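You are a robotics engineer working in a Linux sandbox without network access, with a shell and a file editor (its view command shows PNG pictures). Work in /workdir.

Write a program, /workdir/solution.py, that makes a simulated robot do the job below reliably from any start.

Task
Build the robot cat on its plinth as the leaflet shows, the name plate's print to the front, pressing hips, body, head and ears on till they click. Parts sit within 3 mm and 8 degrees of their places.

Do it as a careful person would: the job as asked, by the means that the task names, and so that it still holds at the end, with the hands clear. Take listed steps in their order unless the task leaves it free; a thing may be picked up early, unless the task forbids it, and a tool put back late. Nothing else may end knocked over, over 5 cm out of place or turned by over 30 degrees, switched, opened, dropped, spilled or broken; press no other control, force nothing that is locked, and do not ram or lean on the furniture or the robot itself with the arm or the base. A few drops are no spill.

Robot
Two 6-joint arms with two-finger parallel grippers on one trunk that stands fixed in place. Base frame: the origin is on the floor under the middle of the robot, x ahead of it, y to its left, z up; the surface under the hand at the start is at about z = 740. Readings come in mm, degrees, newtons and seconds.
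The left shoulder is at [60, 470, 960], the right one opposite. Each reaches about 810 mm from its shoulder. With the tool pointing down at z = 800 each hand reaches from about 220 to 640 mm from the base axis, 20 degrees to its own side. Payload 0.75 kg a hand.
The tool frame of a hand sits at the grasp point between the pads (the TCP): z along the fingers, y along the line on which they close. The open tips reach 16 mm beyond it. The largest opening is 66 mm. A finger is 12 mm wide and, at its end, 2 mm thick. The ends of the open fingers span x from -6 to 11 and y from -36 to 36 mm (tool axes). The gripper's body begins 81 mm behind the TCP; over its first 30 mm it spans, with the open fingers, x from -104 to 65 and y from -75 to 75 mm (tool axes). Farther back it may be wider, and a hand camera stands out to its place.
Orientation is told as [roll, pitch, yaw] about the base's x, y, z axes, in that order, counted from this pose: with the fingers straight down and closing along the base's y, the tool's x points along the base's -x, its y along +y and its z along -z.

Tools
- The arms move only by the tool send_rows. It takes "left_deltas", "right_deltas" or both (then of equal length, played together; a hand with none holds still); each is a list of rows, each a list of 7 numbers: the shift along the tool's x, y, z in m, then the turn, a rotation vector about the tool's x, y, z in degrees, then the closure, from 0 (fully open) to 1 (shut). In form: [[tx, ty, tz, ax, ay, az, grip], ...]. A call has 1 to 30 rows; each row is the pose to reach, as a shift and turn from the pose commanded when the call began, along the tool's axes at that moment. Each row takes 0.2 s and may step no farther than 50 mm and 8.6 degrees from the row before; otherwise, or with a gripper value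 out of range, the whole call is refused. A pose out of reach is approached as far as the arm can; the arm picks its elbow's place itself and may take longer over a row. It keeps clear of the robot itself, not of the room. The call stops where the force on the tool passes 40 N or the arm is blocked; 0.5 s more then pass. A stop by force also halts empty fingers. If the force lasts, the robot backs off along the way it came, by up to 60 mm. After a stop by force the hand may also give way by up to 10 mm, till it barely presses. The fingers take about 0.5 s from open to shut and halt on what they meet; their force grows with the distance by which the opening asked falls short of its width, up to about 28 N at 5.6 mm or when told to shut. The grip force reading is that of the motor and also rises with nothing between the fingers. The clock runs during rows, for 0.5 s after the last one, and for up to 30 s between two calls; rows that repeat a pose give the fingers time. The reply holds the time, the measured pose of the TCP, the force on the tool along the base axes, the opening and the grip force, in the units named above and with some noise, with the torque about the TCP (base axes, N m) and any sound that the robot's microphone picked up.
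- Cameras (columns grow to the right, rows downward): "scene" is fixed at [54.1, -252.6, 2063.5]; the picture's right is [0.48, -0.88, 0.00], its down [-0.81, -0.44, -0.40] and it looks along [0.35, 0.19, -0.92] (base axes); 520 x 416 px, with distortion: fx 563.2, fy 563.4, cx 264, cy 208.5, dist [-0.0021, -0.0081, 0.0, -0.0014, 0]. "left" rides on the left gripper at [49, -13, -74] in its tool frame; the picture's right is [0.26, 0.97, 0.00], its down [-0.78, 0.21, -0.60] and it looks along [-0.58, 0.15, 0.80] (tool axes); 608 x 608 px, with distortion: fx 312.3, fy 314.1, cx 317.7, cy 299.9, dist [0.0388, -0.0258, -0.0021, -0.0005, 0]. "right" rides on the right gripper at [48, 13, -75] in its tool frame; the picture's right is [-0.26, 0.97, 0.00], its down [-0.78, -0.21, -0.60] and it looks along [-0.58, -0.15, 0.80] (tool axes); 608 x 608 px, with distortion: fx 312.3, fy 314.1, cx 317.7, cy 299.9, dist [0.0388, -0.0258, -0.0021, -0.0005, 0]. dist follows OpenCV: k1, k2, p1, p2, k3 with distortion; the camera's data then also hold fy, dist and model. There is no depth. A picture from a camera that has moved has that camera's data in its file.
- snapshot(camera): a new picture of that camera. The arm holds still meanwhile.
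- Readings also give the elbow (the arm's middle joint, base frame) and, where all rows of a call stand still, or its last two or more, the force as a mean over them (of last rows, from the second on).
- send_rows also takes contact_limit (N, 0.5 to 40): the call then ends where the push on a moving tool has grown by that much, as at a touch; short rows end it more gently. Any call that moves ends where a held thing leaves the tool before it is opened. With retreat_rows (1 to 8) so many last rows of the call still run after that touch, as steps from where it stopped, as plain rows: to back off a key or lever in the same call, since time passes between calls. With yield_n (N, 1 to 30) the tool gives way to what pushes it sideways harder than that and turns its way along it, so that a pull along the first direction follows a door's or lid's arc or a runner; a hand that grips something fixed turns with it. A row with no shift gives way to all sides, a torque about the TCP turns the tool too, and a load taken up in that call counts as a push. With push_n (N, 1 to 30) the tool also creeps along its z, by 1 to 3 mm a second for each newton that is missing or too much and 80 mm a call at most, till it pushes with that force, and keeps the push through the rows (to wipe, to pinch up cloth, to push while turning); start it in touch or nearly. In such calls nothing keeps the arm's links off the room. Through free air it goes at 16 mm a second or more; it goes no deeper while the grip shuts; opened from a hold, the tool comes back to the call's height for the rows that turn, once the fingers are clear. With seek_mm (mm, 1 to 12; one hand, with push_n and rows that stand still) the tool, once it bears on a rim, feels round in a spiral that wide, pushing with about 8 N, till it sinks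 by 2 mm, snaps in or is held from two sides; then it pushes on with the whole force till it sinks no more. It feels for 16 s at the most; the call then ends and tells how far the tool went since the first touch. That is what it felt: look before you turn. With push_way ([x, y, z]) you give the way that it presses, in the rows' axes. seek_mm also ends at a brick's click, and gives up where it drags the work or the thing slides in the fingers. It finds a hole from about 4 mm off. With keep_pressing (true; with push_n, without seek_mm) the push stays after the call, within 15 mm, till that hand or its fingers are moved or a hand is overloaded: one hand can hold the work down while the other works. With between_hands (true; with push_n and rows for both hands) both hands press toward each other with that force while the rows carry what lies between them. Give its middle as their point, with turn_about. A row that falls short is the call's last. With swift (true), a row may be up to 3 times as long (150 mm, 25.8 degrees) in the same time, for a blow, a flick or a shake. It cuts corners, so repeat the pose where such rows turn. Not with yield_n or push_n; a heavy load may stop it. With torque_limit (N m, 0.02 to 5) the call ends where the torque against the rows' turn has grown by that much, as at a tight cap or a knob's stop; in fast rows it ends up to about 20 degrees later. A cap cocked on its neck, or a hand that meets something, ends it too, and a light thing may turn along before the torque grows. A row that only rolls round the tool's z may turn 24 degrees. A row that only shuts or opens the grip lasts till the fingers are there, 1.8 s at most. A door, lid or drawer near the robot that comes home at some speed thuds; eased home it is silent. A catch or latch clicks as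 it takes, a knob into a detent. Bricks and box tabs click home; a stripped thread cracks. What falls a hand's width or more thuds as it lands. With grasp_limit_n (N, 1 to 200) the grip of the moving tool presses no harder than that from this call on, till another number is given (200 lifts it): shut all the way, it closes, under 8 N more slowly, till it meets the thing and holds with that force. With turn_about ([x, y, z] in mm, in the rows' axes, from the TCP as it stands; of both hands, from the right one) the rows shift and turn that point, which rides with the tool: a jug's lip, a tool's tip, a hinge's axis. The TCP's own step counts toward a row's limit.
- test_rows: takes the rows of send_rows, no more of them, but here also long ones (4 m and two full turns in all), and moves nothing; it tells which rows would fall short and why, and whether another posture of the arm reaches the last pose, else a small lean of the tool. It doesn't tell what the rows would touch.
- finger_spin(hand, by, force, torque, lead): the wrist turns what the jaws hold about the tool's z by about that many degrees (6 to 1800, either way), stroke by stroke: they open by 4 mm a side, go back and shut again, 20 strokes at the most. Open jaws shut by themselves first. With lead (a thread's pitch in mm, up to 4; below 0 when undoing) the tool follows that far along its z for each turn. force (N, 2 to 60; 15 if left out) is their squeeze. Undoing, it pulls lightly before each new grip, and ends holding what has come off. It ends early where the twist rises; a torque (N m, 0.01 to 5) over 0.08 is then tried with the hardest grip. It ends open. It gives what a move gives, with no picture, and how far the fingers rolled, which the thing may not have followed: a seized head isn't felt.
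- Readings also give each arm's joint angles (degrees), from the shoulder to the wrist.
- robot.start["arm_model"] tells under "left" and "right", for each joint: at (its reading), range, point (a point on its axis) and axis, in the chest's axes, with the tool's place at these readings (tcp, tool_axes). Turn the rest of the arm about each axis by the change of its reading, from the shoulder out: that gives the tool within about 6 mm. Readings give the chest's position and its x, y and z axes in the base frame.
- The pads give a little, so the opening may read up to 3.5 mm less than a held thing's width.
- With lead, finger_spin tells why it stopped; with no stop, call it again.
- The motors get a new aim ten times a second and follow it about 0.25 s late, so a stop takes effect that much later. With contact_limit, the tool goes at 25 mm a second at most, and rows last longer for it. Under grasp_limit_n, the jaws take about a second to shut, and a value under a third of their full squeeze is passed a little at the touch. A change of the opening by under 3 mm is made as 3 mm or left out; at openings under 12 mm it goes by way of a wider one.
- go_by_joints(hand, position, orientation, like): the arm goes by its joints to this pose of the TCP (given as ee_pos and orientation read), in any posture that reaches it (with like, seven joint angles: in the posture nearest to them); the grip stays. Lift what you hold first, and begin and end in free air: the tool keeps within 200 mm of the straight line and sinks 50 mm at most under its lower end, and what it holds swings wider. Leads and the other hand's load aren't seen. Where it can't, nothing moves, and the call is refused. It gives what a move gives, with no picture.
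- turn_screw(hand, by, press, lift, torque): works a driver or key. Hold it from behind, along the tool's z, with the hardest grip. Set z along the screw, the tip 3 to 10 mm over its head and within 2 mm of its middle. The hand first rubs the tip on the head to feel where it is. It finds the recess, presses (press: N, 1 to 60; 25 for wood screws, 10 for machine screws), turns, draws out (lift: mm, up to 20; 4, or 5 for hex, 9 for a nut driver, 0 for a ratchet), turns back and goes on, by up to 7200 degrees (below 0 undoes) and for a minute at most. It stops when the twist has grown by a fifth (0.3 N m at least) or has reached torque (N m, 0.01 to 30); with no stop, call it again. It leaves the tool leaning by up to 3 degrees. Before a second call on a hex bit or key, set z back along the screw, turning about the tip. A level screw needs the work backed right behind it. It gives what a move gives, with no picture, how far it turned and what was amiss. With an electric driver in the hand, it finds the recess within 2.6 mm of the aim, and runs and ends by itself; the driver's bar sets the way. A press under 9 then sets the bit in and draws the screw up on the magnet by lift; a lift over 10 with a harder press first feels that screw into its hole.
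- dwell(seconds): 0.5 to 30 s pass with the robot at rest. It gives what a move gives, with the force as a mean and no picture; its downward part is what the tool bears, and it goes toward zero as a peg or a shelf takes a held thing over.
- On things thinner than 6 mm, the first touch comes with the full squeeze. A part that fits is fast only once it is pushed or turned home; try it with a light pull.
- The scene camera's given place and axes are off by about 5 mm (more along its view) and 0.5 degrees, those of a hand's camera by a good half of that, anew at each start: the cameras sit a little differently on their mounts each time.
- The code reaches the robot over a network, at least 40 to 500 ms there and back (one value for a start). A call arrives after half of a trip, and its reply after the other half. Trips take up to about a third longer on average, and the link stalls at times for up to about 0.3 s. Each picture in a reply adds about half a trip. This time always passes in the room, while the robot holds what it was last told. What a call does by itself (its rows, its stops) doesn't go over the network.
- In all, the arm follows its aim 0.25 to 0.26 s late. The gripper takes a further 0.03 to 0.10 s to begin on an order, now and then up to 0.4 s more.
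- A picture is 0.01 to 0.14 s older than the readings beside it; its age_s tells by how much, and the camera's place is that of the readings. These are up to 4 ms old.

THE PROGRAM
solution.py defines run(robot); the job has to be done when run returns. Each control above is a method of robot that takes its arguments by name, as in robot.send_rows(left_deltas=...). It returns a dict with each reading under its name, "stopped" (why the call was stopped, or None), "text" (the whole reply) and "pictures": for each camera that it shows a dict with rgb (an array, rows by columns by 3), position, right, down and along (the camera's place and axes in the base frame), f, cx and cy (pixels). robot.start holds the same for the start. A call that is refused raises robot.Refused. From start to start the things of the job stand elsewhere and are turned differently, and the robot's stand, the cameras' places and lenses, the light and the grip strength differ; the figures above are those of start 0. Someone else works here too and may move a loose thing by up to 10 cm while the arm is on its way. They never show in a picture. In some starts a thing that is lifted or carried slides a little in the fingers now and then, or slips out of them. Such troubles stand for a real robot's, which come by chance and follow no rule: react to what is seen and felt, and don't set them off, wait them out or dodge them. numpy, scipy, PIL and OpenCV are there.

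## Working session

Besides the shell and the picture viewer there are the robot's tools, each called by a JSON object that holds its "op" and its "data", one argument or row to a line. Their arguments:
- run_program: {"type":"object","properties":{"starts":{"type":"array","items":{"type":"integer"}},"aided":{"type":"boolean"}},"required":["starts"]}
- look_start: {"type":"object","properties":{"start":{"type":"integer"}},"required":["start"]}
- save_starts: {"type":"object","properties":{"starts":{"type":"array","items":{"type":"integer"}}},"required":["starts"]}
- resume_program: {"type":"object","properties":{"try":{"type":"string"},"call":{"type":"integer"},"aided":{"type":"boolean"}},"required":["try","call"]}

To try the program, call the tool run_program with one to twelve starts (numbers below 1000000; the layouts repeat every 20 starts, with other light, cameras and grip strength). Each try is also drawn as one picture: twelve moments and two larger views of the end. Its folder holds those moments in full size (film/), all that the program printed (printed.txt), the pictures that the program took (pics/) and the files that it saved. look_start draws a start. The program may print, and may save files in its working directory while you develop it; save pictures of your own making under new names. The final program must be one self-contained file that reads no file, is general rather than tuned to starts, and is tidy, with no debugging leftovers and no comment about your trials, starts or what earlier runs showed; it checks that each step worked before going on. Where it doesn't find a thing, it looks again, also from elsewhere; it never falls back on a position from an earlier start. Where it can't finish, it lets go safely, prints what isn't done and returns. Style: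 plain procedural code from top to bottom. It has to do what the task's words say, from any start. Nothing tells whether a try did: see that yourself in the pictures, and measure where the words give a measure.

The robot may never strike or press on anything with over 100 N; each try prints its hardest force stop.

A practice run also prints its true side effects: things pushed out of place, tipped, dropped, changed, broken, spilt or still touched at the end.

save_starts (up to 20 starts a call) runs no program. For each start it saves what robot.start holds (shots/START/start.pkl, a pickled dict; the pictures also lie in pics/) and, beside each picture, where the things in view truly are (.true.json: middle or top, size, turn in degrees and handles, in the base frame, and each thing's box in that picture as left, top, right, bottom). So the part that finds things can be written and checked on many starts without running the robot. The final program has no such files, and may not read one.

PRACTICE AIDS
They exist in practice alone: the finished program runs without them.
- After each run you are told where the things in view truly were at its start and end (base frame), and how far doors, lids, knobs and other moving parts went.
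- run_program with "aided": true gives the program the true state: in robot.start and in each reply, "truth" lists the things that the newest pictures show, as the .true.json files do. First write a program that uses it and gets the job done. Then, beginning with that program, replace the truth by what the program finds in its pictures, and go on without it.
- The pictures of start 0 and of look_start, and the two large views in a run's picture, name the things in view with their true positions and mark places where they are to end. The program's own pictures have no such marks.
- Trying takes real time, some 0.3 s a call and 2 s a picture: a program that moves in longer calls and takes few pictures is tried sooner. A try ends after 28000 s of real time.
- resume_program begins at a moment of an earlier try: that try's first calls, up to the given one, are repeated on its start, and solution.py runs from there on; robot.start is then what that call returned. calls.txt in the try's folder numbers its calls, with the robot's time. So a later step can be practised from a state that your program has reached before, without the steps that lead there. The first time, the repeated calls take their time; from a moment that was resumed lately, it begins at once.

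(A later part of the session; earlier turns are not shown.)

{"op": "run_program", "data": {
  "starts": [62,79,69,71,73,76,57,61,67,74],
  "aided": true
}}

```text
start 62: the program ran to its end; ended at 777 s after 480 calls; force stops 1, the hardest at 40 N; side effects: none; picture: runs/014_start62/film.png
truly, at the start (base frame, mm): weighted plinth middle [574.0, -42.0, 781.0], turned -94.0 degrees; robot boot middle [396.0, 69.0, 751.0], turned -102.0 degrees; ribbed leg middle [651.0, 67.0, 753.0], turned -107.0 degrees; robot arm middle [564.0, 168.0, 768.0], turned 66.0 degrees; robot boot middle [438.0, -133.0, 751.0], turned -82.0 degrees; ribbed leg middle [568.0, -177.0, 753.0], turned -56.0 degrees; robot arm middle [512.0, -262.0, 768.0], turned -71.0 degrees; cat tail middle [564.0, -290.0, 774.0], turned -41.0 degrees; bell collar middle [569.0, -373.0, 745.0], turned -92.0 degrees; name plate middle [423.0, 156.0, 749.0], turned -86.0 degrees; hip block middle [642.0, 161.0, 758.0], turned -86.0 degrees; robot body middle [643.0, 276.0, 783.0], turned -76.0 degrees; cat head middle [673.0, -257.0, 771.0], turned -130.0 degrees; cat ear middle [495.0, 207.0, 757.0], turned -103.0 degrees; cat ear middle [417.0, -289.0, 757.0], turned -86.0 degrees
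truly, at the end (base frame, mm): weighted plinth middle [389.0, -2.0, 781.0], turned -91.0 degrees; robot boot middle [387.0, 20.0, 773.0], turned -91.0 degrees; ribbed leg middle [397.0, 19.0, 797.0], turned -168.0 degrees; robot arm middle [398.0, 42.0, 862.0], turned 88.0 degrees; robot boot middle [387.0, -24.0, 773.0], turned -91.0 degrees; ribbed leg middle [397.0, -25.0, 797.0], turned -30.0 degrees; robot arm middle [396.0, -47.0, 862.0], turned -92.0 degrees; cat tail middle [440.0, -3.0, 852.0], turned -91.0 degrees; bell collar middle [393.0, -2.0, 899.0], turned -92.0 degrees; name plate middle [340.0, -2.0, 771.0], turned -91.0 degrees; hip block middle [412.0, -3.0, 828.0], turned -91.0 degrees; robot body middle [397.0, -2.0, 875.0], turned -92.0 degrees; cat head middle [397.0, -3.0, 936.0], turned -92.0 degrees; cat ear middle [397.0, 15.0, 977.0], turned -91.0 degrees; cat ear middle [396.0, -25.0, 975.0], turned -92.0 degrees
Setback: the plate is not where it was
While pressing, the left arm was stopped short
The cat is built.

start 79: the program ran to its end; ended at 803 s after 443 calls; force stops 0; side effects: none; picture: runs/014_start79/film.png
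truly, at the start (base frame, mm): weighted plinth middle [577.0, -92.0, 781.0], turned -117.0 degrees; robot boot middle [453.0, 51.0, 751.0], turned -94.0 degrees; ribbed leg middle [545.0, 67.0, 753.0], turned -106.0 degrees; robot arm middle [483.0, 105.0, 768.0], turned 92.0 degrees; robot boot middle [426.0, -119.0, 751.0], turned -62.0 degrees; ribbed leg middle [541.0, -240.0, 753.0], turned -83.0 degrees; robot arm middle [596.0, -313.0, 768.0], turned -76.0 degrees; cat tail middle [496.0, -354.0, 774.0], turned -45.0 degrees; bell collar middle [612.0, -383.0, 745.0], turned -99.0 degrees; name plate middle [590.0, 221.0, 749.0], turned -66.0 degrees; hip block middle [645.0, 93.0, 758.0], turned -100.0 degrees; robot body middle [687.0, 234.0, 783.0], turned -89.0 degrees; cat head middle [723.0, -243.0, 771.0], turned -71.0 degrees; cat ear middle [415.0, 165.0, 757.0], turned -83.0 degrees; cat ear middle [401.0, -202.0, 757.0], turned -84.0 degrees
truly, at the end (base frame, mm): weighted plinth middle [388.0, 0.0, 781.0], turned -90.0 degrees; robot boot middle [386.0, 22.0, 773.0], turned -90.0 degrees; ribbed leg middle [395.0, 22.0, 797.0], turned -107.0 degrees; robot arm middle [397.0, 44.0, 862.0], turned 90.0 degrees; robot boot middle [386.0, -22.0, 773.0], turned -90.0 degrees; ribbed leg middle [396.0, -22.0, 797.0], turned -62.0 degrees; robot arm middle [395.0, -44.0, 862.0], turned -90.0 degrees; cat tail middle [439.0, 0.0, 852.0], turned -90.0 degrees; bell collar middle [392.0, 0.0, 899.0], turned -90.0 degrees; name plate middle [339.0, -1.0, 771.0], turned -90.0 degrees; hip block middle [411.0, 0.0, 828.0], turned -90.0 degrees; robot body middle [396.0, 0.0, 875.0], turned -90.0 degrees; cat head middle [396.0, 0.0, 936.0], turned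 -90.0 degrees; cat ear middle [396.0, 19.0, 976.0], turned -90.0 degrees; cat ear middle [396.0, -21.0, 975.0], turned -90.0 degrees
The cat is built.

start 69: the program ran to its end; ended at 988 s after 495 calls; force stops 0; side effects: none; picture: runs/014_start69/film.png
truly, at the start (base frame, mm): weighted plinth middle [579.0, -79.0, 781.0], turned -123.0 degrees; robot boot middle [504.0, 81.0, 751.0], turned -94.0 degrees; ribbed leg middle [428.0, -34.0, 753.0], turned -112.0 degrees; robot arm middle [589.0, 121.0, 768.0], turned 103.0 degrees; robot boot middle [369.0, -148.0, 751.0], turned -89.0 degrees; ribbed leg middle [601.0, -222.0, 753.0], turned -102.0 degrees; robot arm middle [470.0, -229.0, 768.0], turned -121.0 degrees; cat tail middle [567.0, -358.0, 774.0], turned -52.0 degrees; bell collar middle [580.0, -289.0, 745.0], turned -80.0 degrees; name plate middle [361.0, 123.0, 749.0], turned -126.0 degrees; hip block middle [675.0, 140.0, 758.0], turned -105.0 degrees; robot body middle [572.0, 250.0, 783.0], turned -115.0 degrees; cat head middle [685.0, -241.0, 771.0], turned -78.0 degrees; cat ear middle [434.0, 175.0, 757.0], turned -96.0 degrees; cat ear middle [462.0, -277.0, 757.0], turned -75.0 degrees
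truly, at the end (base frame, mm): weighted plinth middle [393.0, -5.0, 781.0], turned -91.0 degrees; robot boot middle [391.0, 17.0, 773.0], turned -91.0 degrees; ribbed leg middle [401.0, -28.0, 797.0], turned -121.0 degrees; robot arm middle [402.0, 39.0, 862.0], turned 89.0 degrees; robot boot middle [390.0, -27.0, 773.0], turned -91.0 degrees; ribbed leg middle [401.0, 16.0, 797.0], turned -63.0 degrees; robot arm middle [400.0, -50.0, 862.0], turned -91.0 degrees; cat tail middle [444.0, -7.0, 852.0], turned -93.0 degrees; bell collar middle [397.0, -5.0, 899.0], turned -91.0 degrees; name plate middle [344.0, -4.0, 771.0], turned -91.0 degrees; hip block middle [416.0, -6.0, 828.0], turned -91.0 degrees; robot body middle [401.0, -5.0, 875.0], turned -91.0 degrees; cat head middle [401.0, -6.0, 936.0], turned -91.0 degrees; cat ear middle [401.0, 14.0, 976.0], turned -91.0 degrees; cat ear middle [401.0, -26.0, 975.0], turned -91.0 degrees
Setback: the leg is not where it was
The cat is built.

start 71: the program ran to its end; ended at 905 s after 511 calls; force stops 0; side effects: none; picture: runs/014_start71/film.png
truly, at the start (base frame, mm): weighted plinth middle [570.0, -75.0, 781.0], turned -77.0 degrees; robot boot middle [505.0, 77.0, 751.0], turned -65.0 degrees; ribbed leg middle [572.0, 94.0, 753.0], turned -77.0 degrees; robot arm middle [544.0, 144.0, 768.0], turned 73.0 degrees; robot boot middle [441.0, -239.0, 751.0], turned -74.0 degrees; ribbed leg middle [502.0, -195.0, 753.0], turned -88.0 degrees; robot arm middle [584.0, -301.0, 768.0], turned -111.0 degrees; cat tail middle [533.0, -359.0, 774.0], turned -72.0 degrees; bell collar middle [559.0, -415.0, 745.0], turned -100.0 degrees; name plate middle [430.0, 134.0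, 749.0], turned -69.0 degrees; hip block middle [656.0, 89.0, 758.0], turned -83.0 degrees; robot body middle [608.0, 237.0, 783.0], turned -111.0 degrees; cat head middle [717.0, -304.0, 771.0], turned -60.0 degrees; cat ear middle [370.0, 65.0, 757.0], turned -112.0 degrees; cat ear middle [374.0, -236.0, 757.0], turned -58.0 degrees
truly, at the end (base frame, mm): weighted plinth middle [394.0, -2.0, 781.0], turned -91.0 degrees; robot boot middle [392.0, 21.0, 773.0], turned -91.0 degrees; ribbed leg middle [402.0, 21.0, 797.0], turned -75.0 degrees; robot arm middle [402.0, 42.0, 862.0], turned 90.0 degrees; robot boot middle [391.0, -24.0, 773.0], turned -90.0 degrees; ribbed leg middle [402.0, -24.0, 797.0], turned -62.0 degrees; robot arm middle [402.0, -46.0, 862.0], turned -90.0 degrees; cat tail middle [445.0, -2.0, 852.0], turned -90.0 degrees; bell collar middle [398.0, -2.0, 899.0], turned -91.0 degrees; name plate middle [345.0, -1.0, 771.0], turned -91.0 degrees; hip block middle [417.0, -2.0, 828.0], turned -90.0 degrees; robot body middle [402.0, -2.0, 875.0], turned -90.0 degrees; cat head middle [402.0, -2.0, 936.0], turned -90.0 degrees; cat ear middle [402.0, 18.0, 976.0], turned -91.0 degrees; cat ear middle [402.0, -22.0, 975.0], turned -90.0 degrees
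Setback: the boot is not where it was
The cat is built.

start 73: the program ran to its end; ended at 987 s after 503 calls; force stops 0; side effects: none; picture: runs/014_start73/film.png
truly, at the start (base frame, mm): weighted plinth middle [536.0, -87.0, 781.0], turned -86.0 degrees; robot boot middle [370.0, -64.0, 751.0], turned -88.0 degrees; ribbed leg middle [444.0, 24.0, 753.0], turned -83.0 degrees; robot arm middle [513.0, 94.0, 768.0], turned 74.0 degrees; robot boot middle [494.0, -227.0, 751.0], turned -116.0 degrees; ribbed leg middle [575.0, -221.0, 753.0], turned -66.0 degrees; robot arm middle [565.0, -271.0, 768.0], turned -83.0 degrees; cat tail middle [404.0, -333.0, 774.0], turned -57.0 degrees; bell collar middle [573.0, -403.0, 745.0], turned -49.0 degrees; name plate middle [391.0, 166.0, 749.0], turned -87.0 degrees; hip block middle [636.0, 160.0, 758.0], turned -86.0 degrees; robot body middle [557.0, 214.0, 783.0], turned -90.0 degrees; cat head middle [678.0, -276.0, 771.0], turned -118.0 degrees; cat ear middle [488.0, 30.0, 757.0], turned -93.0 degrees; cat ear middle [426.0, -225.0, 757.0], turned -114.0 degrees
truly, at the end (base frame, mm): weighted plinth middle [386.0, -1.0, 781.0], turned -91.0 degrees; robot boot middle [384.0, 21.0, 773.0], turned -91.0 degrees; ribbed leg middle [394.0, 21.0, 797.0], turned -82.0 degrees; robot arm middle [394.0, 44.0, 862.0], turned 89.0 degrees; robot boot middle [383.0, -23.0, 773.0], turned -91.0 degrees; ribbed leg middle [394.0, -24.0, 797.0], turned -53.0 degrees; robot arm middle [393.0, -46.0, 862.0], turned -91.0 degrees; cat tail middle [437.0, -2.0, 852.0], turned -91.0 degrees; bell collar middle [389.0, -1.0, 899.0], turned -91.0 degrees; name plate middle [337.0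, -1.0, 771.0], turned -91.0 degrees; hip block middle [409.0, -1.0, 828.0], turned -91.0 degrees; robot body middle [394.0, -1.0, 875.0], turned -91.0 degrees; cat head middle [394.0, -1.0, 936.0], turned -91.0 degrees; cat ear middle [394.0, 18.0, 976.0], turned -91.0 degrees; cat ear middle [393.0, -22.0, 975.0], turned -91.0 degrees
Setback: the boot is not where it was
The cat is built.

start 76: the program ran to its end; ended at 666 s after 427 calls; force stops 0; side effects: none; picture: runs/014_start76/film.png
truly, at the start (base frame, mm): weighted plinth middle [538.0, -104.0, 781.0], turned -69.0 degrees; robot boot middle [482.0, 68.0, 751.0], turned -102.0 degrees; ribbed leg middle [567.0, 81.0, 753.0], turned -105.0 degrees; robot arm middle [582.0, 188.0, 768.0], turned 82.0 degrees; robot boot middle [362.0, -170.0, 751.0], turned -78.0 degrees; ribbed leg middle [660.0, -262.0, 753.0], turned -116.0 degrees; robot arm middle [636.0, -310.0, 768.0], turned -90.0 degrees; cat tail middle [423.0, -340.0, 774.0], turned -66.0 degrees; bell collar middle [566.0, -352.0, 745.0], turned -44.0 degrees; name plate middle [363.0, 187.0, 749.0], turned -100.0 degrees; hip block middle [661.0, 62.0, 758.0], turned -94.0 degrees; robot body middle [573.0, 283.0, 783.0], turned -72.0 degrees; cat head middle [739.0, -269.0, 771.0], turned -92.0 degrees; cat ear middle [500.0, 153.0, 757.0], turned -89.0 degrees; cat ear middle [613.0, -259.0, 757.0], turned -89.0 degrees
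truly, at the end (base frame, mm): weighted plinth middle [384.0, 8.0, 781.0], turned -90.0 degrees; robot boot middle [382.0, 30.0, 773.0], turned -90.0 degrees; ribbed leg middle [392.0, 31.0, 797.0], turned -122.0 degrees; robot arm middle [392.0, 52.0, 862.0], turned 90.0 degrees; robot boot middle [382.0, -14.0, 773.0], turned -90.0 degrees; ribbed leg middle [392.0, -15.0, 797.0], turned 65.0 degrees; robot arm middle [391.0, -37.0, 862.0], turned -90.0 degrees; cat tail middle [435.0, 7.0, 852.0], turned -90.0 degrees; bell collar middle [388.0, 7.0, 899.0], turned -90.0 degrees; name plate middle [335.0, 7.0, 771.0], turned -90.0 degrees; hip block middle [407.0, 7.0, 828.0], turned -91.0 degrees; robot body middle [392.0, 8.0, 875.0], turned -90.0 degrees; cat head middle [392.0, 7.0, 936.0], turned -90.0 degrees; cat ear middle [392.0, 27.0, 976.0], turned -90.0 degrees; cat ear middle [392.0, -13.0, 975.0], turned -90.0 degrees
The cat is built.

start 57: the program ran to its end; ended at 942 s after 485 calls; force stops 0; side effects: none; picture: runs/014_start57/film.png
truly, at the start (base frame, mm): weighted plinth middle [553.0, -66.0, 781.0], turned -112.0 degrees; robot boot middle [381.0, -58.0, 751.0], turned -121.0 degrees; ribbed leg middle [566.0, 89.0, 753.0], turned -127.0 degrees; robot arm middle [479.0, 93.0, 768.0], turned 118.0 degrees; robot boot middle [469.0, -241.0, 751.0], turned -110.0 degrees; ribbed leg middle [530.0, -248.0, 753.0], turned -93.0 degrees; robot arm middle [578.0, -283.0, 768.0], turned -92.0 degrees; cat tail middle [483.0, -324.0, 774.0], turned -79.0 degrees; bell collar middle [647.0, -398.0, 745.0], turned -99.0 degrees; name plate middle [533.0, 171.0, 749.0], turned -63.0 degrees; hip block middle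 [667.0, 126.0, 758.0], turned -88.0 degrees; robot body middle [620.0, 227.0, 783.0], turned -98.0 degrees; cat head middle [649.0, -269.0, 771.0], turned -121.0 degrees; cat ear middle [371.0, 121.0, 757.0], turned -95.0 degrees; cat ear middle [555.0, -360.0, 757.0], turned -123.0 degrees
truly, at the end (base frame, mm): weighted plinth middle [402.0, -6.0, 781.0], turned -91.0 degrees; robot boot middle [399.0, -28.0, 773.0], turned -91.0 degrees; ribbed leg middle [411.0, 15.0, 797.0], turned -135.0 degrees; robot arm middle [411.0, 38.0, 862.0], turned 89.0 degrees; robot boot middle [400.0, 15.0, 773.0], turned -91.0 degrees; ribbed leg middle [410.0, -28.0, 797.0], turned -59.0 degrees; robot arm middle [408.0, -51.0, 862.0], turned -91.0 degrees; cat tail middle [453.0, -8.0, 852.0], turned -91.0 degrees; bell collar middle [406.0, -6.0, 899.0], turned -92.0 degrees; name plate middle [353.0, -5.0, 771.0], turned -91.0 degrees; hip block middle [425.0, -7.0, 828.0], turned -92.0 degrees; robot body middle [410.0, -6.0, 875.0], turned -91.0 degrees; cat head middle [410.0, -7.0, 936.0], turned -92.0 degrees; cat ear middle [410.0, 13.0, 976.0], turned -92.0 degrees; cat ear middle [409.0, -27.0, 975.0], turned -92.0 degrees
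Setback: the plinth is not where it was
The cat is built.

start 61: the program ran to its end; ended at 993 s after 535 calls; force stops 0; side effects: none; picture: runs/014_start61/film.png
truly, at the start (base frame, mm): weighted plinth middle [615.0, -105.0, 781.0], turned -63.0 degrees; robot boot middle [465.0, -51.0, 751.0], turned -90.0 degrees; ribbed leg middle [564.0, 46.0, 753.0], turned -105.0 degrees; robot arm middle [465.0, 43.0, 768.0], turned 61.0 degrees; robot boot middle [498.0, -251.0, 751.0], turned -53.0 degrees; ribbed leg middle [608.0, -236.0, 753.0], turned -88.0 degrees; robot arm middle [584.0, -312.0, 768.0], turned -88.0 degrees; cat tail middle [423.0, -353.0, 774.0], turned -90.0 degrees; bell collar middle [687.0, -396.0, 745.0], turned -76.0 degrees; name plate middle [418.0, 238.0, 749.0], turned -122.0 degrees; hip block middle [694.0, 89.0, 758.0], turned -86.0 degrees; robot body middle [565.0, 234.0, 783.0], turned -75.0 degrees; cat head middle [684.0, -285.0, 771.0], turned -110.0 degrees; cat ear middle [340.0, 50.0, 757.0], turned -122.0 degrees; cat ear middle [440.0, -218.0, 757.0], turned -79.0 degrees
truly, at the end (base frame, mm): weighted plinth middle [381.0, -1.0, 781.0], turned -91.0 degrees; robot boot middle [379.0, 21.0, 773.0], turned -91.0 degrees; ribbed leg middle [390.0, 22.0, 797.0], turned 73.0 degrees; robot arm middle [389.0, 43.0, 862.0], turned 89.0 degrees; robot boot middle [379.0, -23.0, 773.0], turned -90.0 degrees; ribbed leg middle [389.0, -24.0, 797.0], turned -62.0 degrees; robot arm middle [389.0, -45.0, 862.0], turned -91.0 degrees; cat tail middle [433.0, -2.0, 852.0], turned -90.0 degrees; bell collar middle [385.0, -1.0, 899.0], turned -91.0 degrees; name plate middle [332.0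, -1.0, 771.0], turned -91.0 degrees; hip block middle [404.0, -1.0, 828.0], turned -90.0 degrees; robot body middle [389.0, -1.0, 875.0], turned -91.0 degrees; cat head middle [389.0, -1.0, 936.0], turned -91.0 degrees; cat ear middle [390.0, 18.0, 976.0], turned -90.0 degrees; cat ear middle [389.0, -22.0, 975.0], turned -91.0 degrees
Setback: the leg is not where it was
The cat is built.

start 67: the program ran to its end; ended at 971 s after 573 calls; force stops 0; side effects: none; picture: runs/014_start67/film.png
truly, at the start (base frame, mm): weighted plinth middle [581.0, -126.0, 781.0], turned -90.0 degrees; robot boot middle [384.0, -20.0, 751.0], turned -95.0 degrees; ribbed leg middle [473.0, 41.0, 753.0], turned -108.0 degrees; robot arm middle [518.0, 93.0, 768.0], turned 73.0 degrees; robot boot middle [429.0, -122.0, 751.0], turned -96.0 degrees; ribbed leg middle [483.0, -255.0, 753.0], turned -93.0 degrees; robot arm middle [519.0, -318.0, 768.0], turned -103.0 degrees; cat tail middle [442.0, -297.0, 774.0], turned -78.0 degrees; bell collar middle [606.0, -389.0, 745.0], turned -104.0 degrees; name plate middle [365.0, 158.0, 749.0], turned -88.0 degrees; hip block middle [637.0, 54.0, 758.0], turned -80.0 degrees; robot body middle [646.0, 280.0, 783.0], turned -99.0 degrees; cat head middle [640.0, -265.0, 771.0], turned -63.0 degrees; cat ear middle [563.0, 203.0, 757.0], turned -128.0 degrees; cat ear middle [356.0, -276.0, 757.0], turned -117.0 degrees
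truly, at the end (base frame, mm): weighted plinth middle [390.0, -6.0, 781.0], turned -91.0 degrees; robot boot middle [387.0, -28.0, 773.0], turned -91.0 degrees; ribbed leg middle [398.0, 15.0, 797.0], turned -108.0 degrees; robot arm middle [398.0, 38.0, 862.0], turned 89.0 degrees; robot boot middle [388.0, 16.0, 773.0], turned -91.0 degrees; ribbed leg middle [397.0, -28.0, 797.0], turned -66.0 degrees; robot arm middle [397.0, -50.0, 862.0], turned -91.0 degrees; cat tail middle [441.0, -7.0, 852.0], turned -91.0 degrees; bell collar middle [393.0, -6.0, 899.0], turned -91.0 degrees; name plate middle [341.0, -5.0, 771.0], turned -92.0 degrees; hip block middle [413.0, -6.0, 828.0], turned -91.0 degrees; robot body middle [398.0, -6.0, 875.0], turned -91.0 degrees; cat head middle [398.0, -6.0, 936.0], turned -91.0 degrees; cat ear middle [398.0, 14.0, 976.0], turned -91.0 degrees; cat ear middle [397.0, -26.0, 975.0], turned -92.0 degrees
Setback: the head has slipped out of the fingers
Setback: the ear is not where it was
The cat is built.

start 74: the program ran to its end; ended at 801 s after 495 calls; force stops 0; side effects: none; picture: runs/014_start74/film.png
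truly, at the start (base frame, mm): weighted plinth middle [617.0, -91.0, 781.0], turned -72.0 degrees; robot boot middle [448.0, 57.0, 751.0], turned -125.0 degrees; ribbed leg middle [569.0, 89.0, 753.0], turned -90.0 degrees; robot arm middle [552.0, 181.0, 768.0], turned 94.0 degrees; robot boot middle [348.0, -127.0, 751.0], turned -92.0 degrees; ribbed leg middle [467.0, -159.0, 753.0], turned -108.0 degrees; robot arm middle [488.0, -201.0, 768.0], turned -86.0 degrees; cat tail middle [459.0, -387.0, 774.0], turned -86.0 degrees; bell collar middle [564.0, -334.0, 745.0], turned -106.0 degrees; name plate middle [554.0, 274.0, 749.0], turned -77.0 degrees; hip block middle [654.0, 73.0, 758.0], turned -68.0 degrees; robot body middle [647.0, 281.0, 783.0], turned -96.0 degrees; cat head middle [665.0, -293.0, 771.0], turned -102.0 degrees; cat ear middle [509.0, 102.0, 757.0], turned -87.0 degrees; cat ear middle [410.0, -327.0, 757.0], turned -98.0 degrees; folded teal t-shirt middle [582.0, 1057.0, 771.0], turned -89.0 degrees
truly, at the end (base frame, mm): weighted plinth middle [390.0, 0.0, 781.0], turned -90.0 degrees; robot boot middle [388.0, 22.0, 773.0], turned -90.0 degrees; ribbed leg middle [398.0, 22.0, 797.0], turned -107.0 degrees; robot arm middle [398.0, 44.0, 862.0], turned 90.0 degrees; robot boot middle [388.0, -22.0, 773.0], turned -90.0 degrees; ribbed leg middle [398.0, -22.0, 797.0], turned -124.0 degrees; robot arm middle [398.0, -44.0, 862.0], turned -90.0 degrees; cat tail middle [442.0, 0.0, 852.0], turned -90.0 degrees; bell collar middle [394.0, -1.0, 899.0], turned -90.0 degrees; name plate middle [342.0, 0.0, 771.0], turned -90.0 degrees; hip block middle [413.0, 0.0, 828.0], turned -90.0 degrees; robot body middle [398.0, 0.0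, 875.0], turned -90.0 degrees; cat head middle [398.0, 0.0, 936.0], turned -90.0 degrees; cat ear middle [398.0, 19.0, 976.0], turned -90.0 degrees; cat ear middle [398.0, -21.0, 975.0], turned -90.0 degrees
The cat is built.
```

```bash
cd /workdir && ls && wc -l src/* && ls runs | tail -15 && grep -h "SITS" runs/014_*/out.txt | grep ear | head -40
```

```text
dev
pics
runs
shots
solution.py
src
src_bak1
src_bak2
start0
view
   77 src/a_head.py
   37 src/b_arm.py
  110 src/c_solids.py
  128 src/d_parts.py
  211 src/e_vision.py
  195 src/f_robot.py
  132 src/g_paths.py
  400 src/h_finding.py
  132 src/h_looking.py
  133 src/i_plan.py
  119 src/j_carry.py
   83 src/k_fetch.py
  124 src/l_build.py
   61 src/z_run.py
 1942 total
013_start71
013_start73
013_start74
013_start76
013_start79
014_start57
014_start61
014_start62
014_start67
014_start69
014_start71
014_start73
014_start74
014_start76
014_start79
 848.5 SITS ear [0.09 0.44 5.48 1.6  1.57 0.24] 0.92 98.0 pic 117 TRUE [-0.14 -0.35 -0.29] yaw 0 tilt 0 plinth [402.0, -6.0] -91.0
 891.1 SITS ear [ 0.64  0.21 -0.66  0.17 -0.83 -1.25] 0.9 90.0 pic 122 TRUE [ 0.88 -0.63 -0.54] yaw -1 tilt 0 plinth [402.0, -6.0] -91.0
 931.1 SITS ear [0.13 0.13 0.76 0.05 1.32 0.23] 0.99 145.0 pic 123 TRUE [ 0.86 -0.33  1.  ] yaw -1 tilt 0 plinth [402.0, -6.0] -91.0
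 931.1 SITS ear [0.22 0.05 0.44 0.33 0.74 0.01] 0.96 148.0 pic 123 TRUE [ 0.87 -0.63  0.  ] yaw -1 tilt 0 plinth [402.0, -6.0] -91.0
 910.2 SITS ear [ 0.48 -0.38 -0.84 -0.42 -0.06  1.4 ] 0.9 87.0 pic 132 TRUE [-1.14 -0.37 -0.76] yaw 1 tilt 1 plinth [382.0, -1.0] -91.0
 946.0 SITS ear [ 0.77  0.5  -1.32  0.22 -0.98 -1.18] 0.95 87.0 pic 137 TRUE [ 0.86  0.37 -1.07] yaw 0 tilt 1 plinth [381.0, -1.0] -91.0
 983.1 SITS ear [-1.27 -0.64  0.38  0.04  2.27  0.22] 0.94 136.0 pic 138 TRUE [0.86 0.37 0.  ] yaw 0 tilt 1 plinth [381.0, -1.0] -91.0
 983.1 SITS ear [-1.27 -0.47  0.84 -0.3   2.85  1.75] 0.72 172.0 pic 138 TRUE [0.85 0.67 1.  ] yaw 1 tilt 1 plinth [381.0, -1.0] -91.0
 696.3 SITS ear [ 0.21  0.34 -4.16 -1.07  0.82 -0.05] 0.87 55.0 pic 115 TRUE [-3.15 -0.41 -1.64] yaw 1 tilt 3 plinth [389.0, -2.0] -91.0
 737.7 SITS ear [ 0.18 -0.14 -2.88  0.83  0.31  0.06] 0.96 56.0 pic 120 TRUE [ 2.88 -0.6  -1.12] yaw -1 tilt 2 plinth [389.0, -2.0] -91.0
 772.1 SITS ear [-0.13 -0.78  0.8   1.88 -0.05 -0.24] 0.99 140.0 pic 121 TRUE [ 2.87 -0.6   0.  ] yaw -1 tilt 2 plinth [389.0, -2.0] -91.0
 772.1 SITS ear [-0.59 -0.76  2.13  1.16  1.26  1.41] 0.98 168.0 pic 121 TRUE [ 2.86 -0.3   1.  ] yaw 0 tilt 2 plinth [389.0, -2.0] -91.0
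 890.0 SITS ear [ 0.3  -0.29 -0.74 -0.52 -0.22  0.73] 0.76 87.0 pic 146 TRUE [-1.14 -0.37 -0.63] yaw 0 tilt 1 plinth [390.0, -6.0] -91.0
 924.7 SITS ear [ 0.84  0.21 -0.74  0.08 -1.19 -1.53] 0.93 88.0 pic 151 TRUE [-0.12 -0.65 -0.86] yaw -1 tilt 0 plinth [390.0, -6.0] -91.0
 961.0 SITS ear [-0.87 -0.13  0.72  0.14  0.24  0.48] 0.91 146.0 pic 152 TRUE [-0.13 -0.65  0.  ] yaw -1 tilt 0 plinth [390.0, -6.0] -91.0
 961.0 SITS ear [-1.53 -0.19  1.08  0.12  0.83  1.37] 0.99 133.0 pic 152 TRUE [-0.14 -0.35  1.  ] yaw 0 tilt 0 plinth [390.0, -6.0] -91.0
 878.6 SITS ear [ 0.64 -0.15 -2.52 -0.69 -0.17  0.89] 0.74 62.0 pic 117 TRUE [-2.14 -0.39 -0.96] yaw 0 tilt 2 plinth [393.0, -5.0] -91.0
 942.0 SITS ear [ 0.63  0.3  -0.67  0.31 -0.7  -1.09] 0.95 60.0 pic 124 TRUE [ 0.86  0.37 -0.42] yaw 0 tilt 0 plinth [393.0, -5.0] -91.0
 982.6 SITS ear [-0.87  0.05  0.74 -0.29  1.68  1.81] 0.95 154.0 pic 125 TRUE [ 0.86 -0.33  1.  ] yaw 0 tilt 0 plinth [393.0, -5.0] -91.0
 982.6 SITS ear [-0.13  0.51  0.37  0.5   0.39  0.62] 0.9 157.0 pic 125 TRUE [0.86 0.37 0.  ] yaw 0 tilt 0 plinth [393.0, -5.0] -91.0
 825.9 SITS ear [ 0.12 -0.35 -0.41 -0.66 -0.02 -0.04] 0.86 94.0 pic 125 TRUE [-1.14 -0.37 -0.81] yaw 1 tilt 1 plinth [394.0, -2.0] -91.0
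 864.4 SITS ear [ 0.87  0.44 -0.92  0.29 -0.96 -1.77] 0.98 58.0 pic 130 TRUE [-0.14  0.35 -0.58] yaw 1 tilt 0 plinth [394.0, -2.0] -91.0
 900.2 SITS ear [-0.58  0.33  1.6  -0.2  -0.12  2.03] 0.96 162.0 pic 131 TRUE [-0.14 -0.35  1.  ] yaw 0 tilt 0 plinth [394.0, -2.0] -91.0
 900.2 SITS ear [-0.56  0.38  1.22  0.71 -0.07  0.61] 0.93 183.0 pic 131 TRUE [-0.14  0.35  0.  ] yaw 1 tilt 0 plinth [394.0, -2.0] -91.0
 901.9 SITS ear [ 0.56 -0.23 -1.99 -0.54 -0.15  0.65] 0.86 58.0 pic 127 TRUE [-2.14 -0.38 -0.43] yaw -0 tilt 1 plinth [386.0, -1.0] -91.0
 942.5 SITS ear [ 0.21  0.16 -0.98  0.24 -0.18 -0.67] 0.91 87.0 pic 132 TRUE [ 0.88 -0.64 -0.97] yaw -0 tilt 1 plinth [386.0, -1.0] -91.0
 981.6 SITS ear [-0.68 -0.41  1.03  0.36  0.17  1.22] 0.98 176.0 pic 133 TRUE [ 0.86 -0.33  1.  ] yaw 0 tilt 1 plinth [386.0, -1.0] -91.0
 981.6 SITS ear [-0.62 -0.36  0.53  0.83 -0.36 -0.5 ] 0.97 144.0 pic 133 TRUE [ 0.87 -0.63  0.  ] yaw 0 tilt 1 plinth [386.0, -1.0] -91.0
 725.2 SITS ear [ 0.33 -0.15 -1.   -0.41 -0.13  0.43] 0.9 61.0 pic 118 TRUE [-1.   -0.   -0.46] yaw 0 tilt 1 plinth [390.0, 0.0] -90.0
 757.7 SITS ear [ 0.84  0.22 -0.52  0.18 -1.2  -1.86] 0.82 85.0 pic 123 TRUE [ 1.   -0.   -0.74] yaw -0 tilt 0 plinth [390.0, 0.0] -90.0
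 792.6 SITS ear [ 0.35 -0.26  0.99 -0.15  0.16 -0.65] 0.97 153.0 pic 124 TRUE [1. 0. 0.] yaw 0 tilt 0 plinth [390.0, 0.0] -90.0
 792.6 SITS ear [ 0.16 -0.11  1.31  0.29  0.61  0.55] 0.97 189.0 pic 124 TRUE [1. 0. 1.] yaw 0 tilt 0 plinth [390.0, 0.0] -90.0
 581.8 SITS ear [ 0.09  0.01 -2.49 -0.84  0.59 -0.36] 0.71 59.0 pic 95 TRUE [-2.   -0.   -0.85] yaw 0 tilt 2 plinth [384.0, 8.0] -90.0
 626.4 SITS ear [ 0.26  0.09 -0.9   0.44 -0.41 -0.21] 0.94 64.0 pic 101 TRUE [ 1.    0.   -0.72] yaw 0 tilt 1 plinth [384.0, 8.0] -90.0
 661.2 SITS ear [-0.18 -0.6   1.21  0.81  0.44  0.63] 0.98 169.0 pic 102 TRUE [1. 0. 1.] yaw 0 tilt 1 plinth [384.0, 8.0] -90.0
 661.2 SITS ear [ 0.01 -0.63  0.55  1.11  0.07 -0.12] 0.97 154.0 pic 102 TRUE [1. 0. 0.] yaw 0 tilt 1 plinth [384.0, 8.0] -90.0
 721.1 SITS ear [ 0.43 -0.35 -0.66 -0.62 -0.4   1.45] 0.82 87.0 pic 107 TRUE [-1.    0.   -0.79] yaw -0 tilt 1 plinth [388.0, 0.0] -90.0
 757.3 SITS ear [ 0.93  0.29 -0.68  0.26 -1.41 -1.55] 0.97 87.0 pic 112 TRUE [ 1.   0.  -0.6] yaw 0 tilt 1 plinth [388.0, 0.0] -90.0
 794.0 SITS ear [-0.08 -0.18  0.73  0.51  0.43 -0.32] 0.92 165.0 pic 113 TRUE [1. 0. 0.] yaw -0 tilt 1 plinth [388.0, 0.0] -90.0
 794.0 SITS ear [-0.37 -0.11  1.08  0.05  1.08 -0.11] 0.94 210.0 pic 113 TRUE [1. 0. 1.] yaw -0 tilt 1 plinth [388.0, 0.0] -90.0
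```

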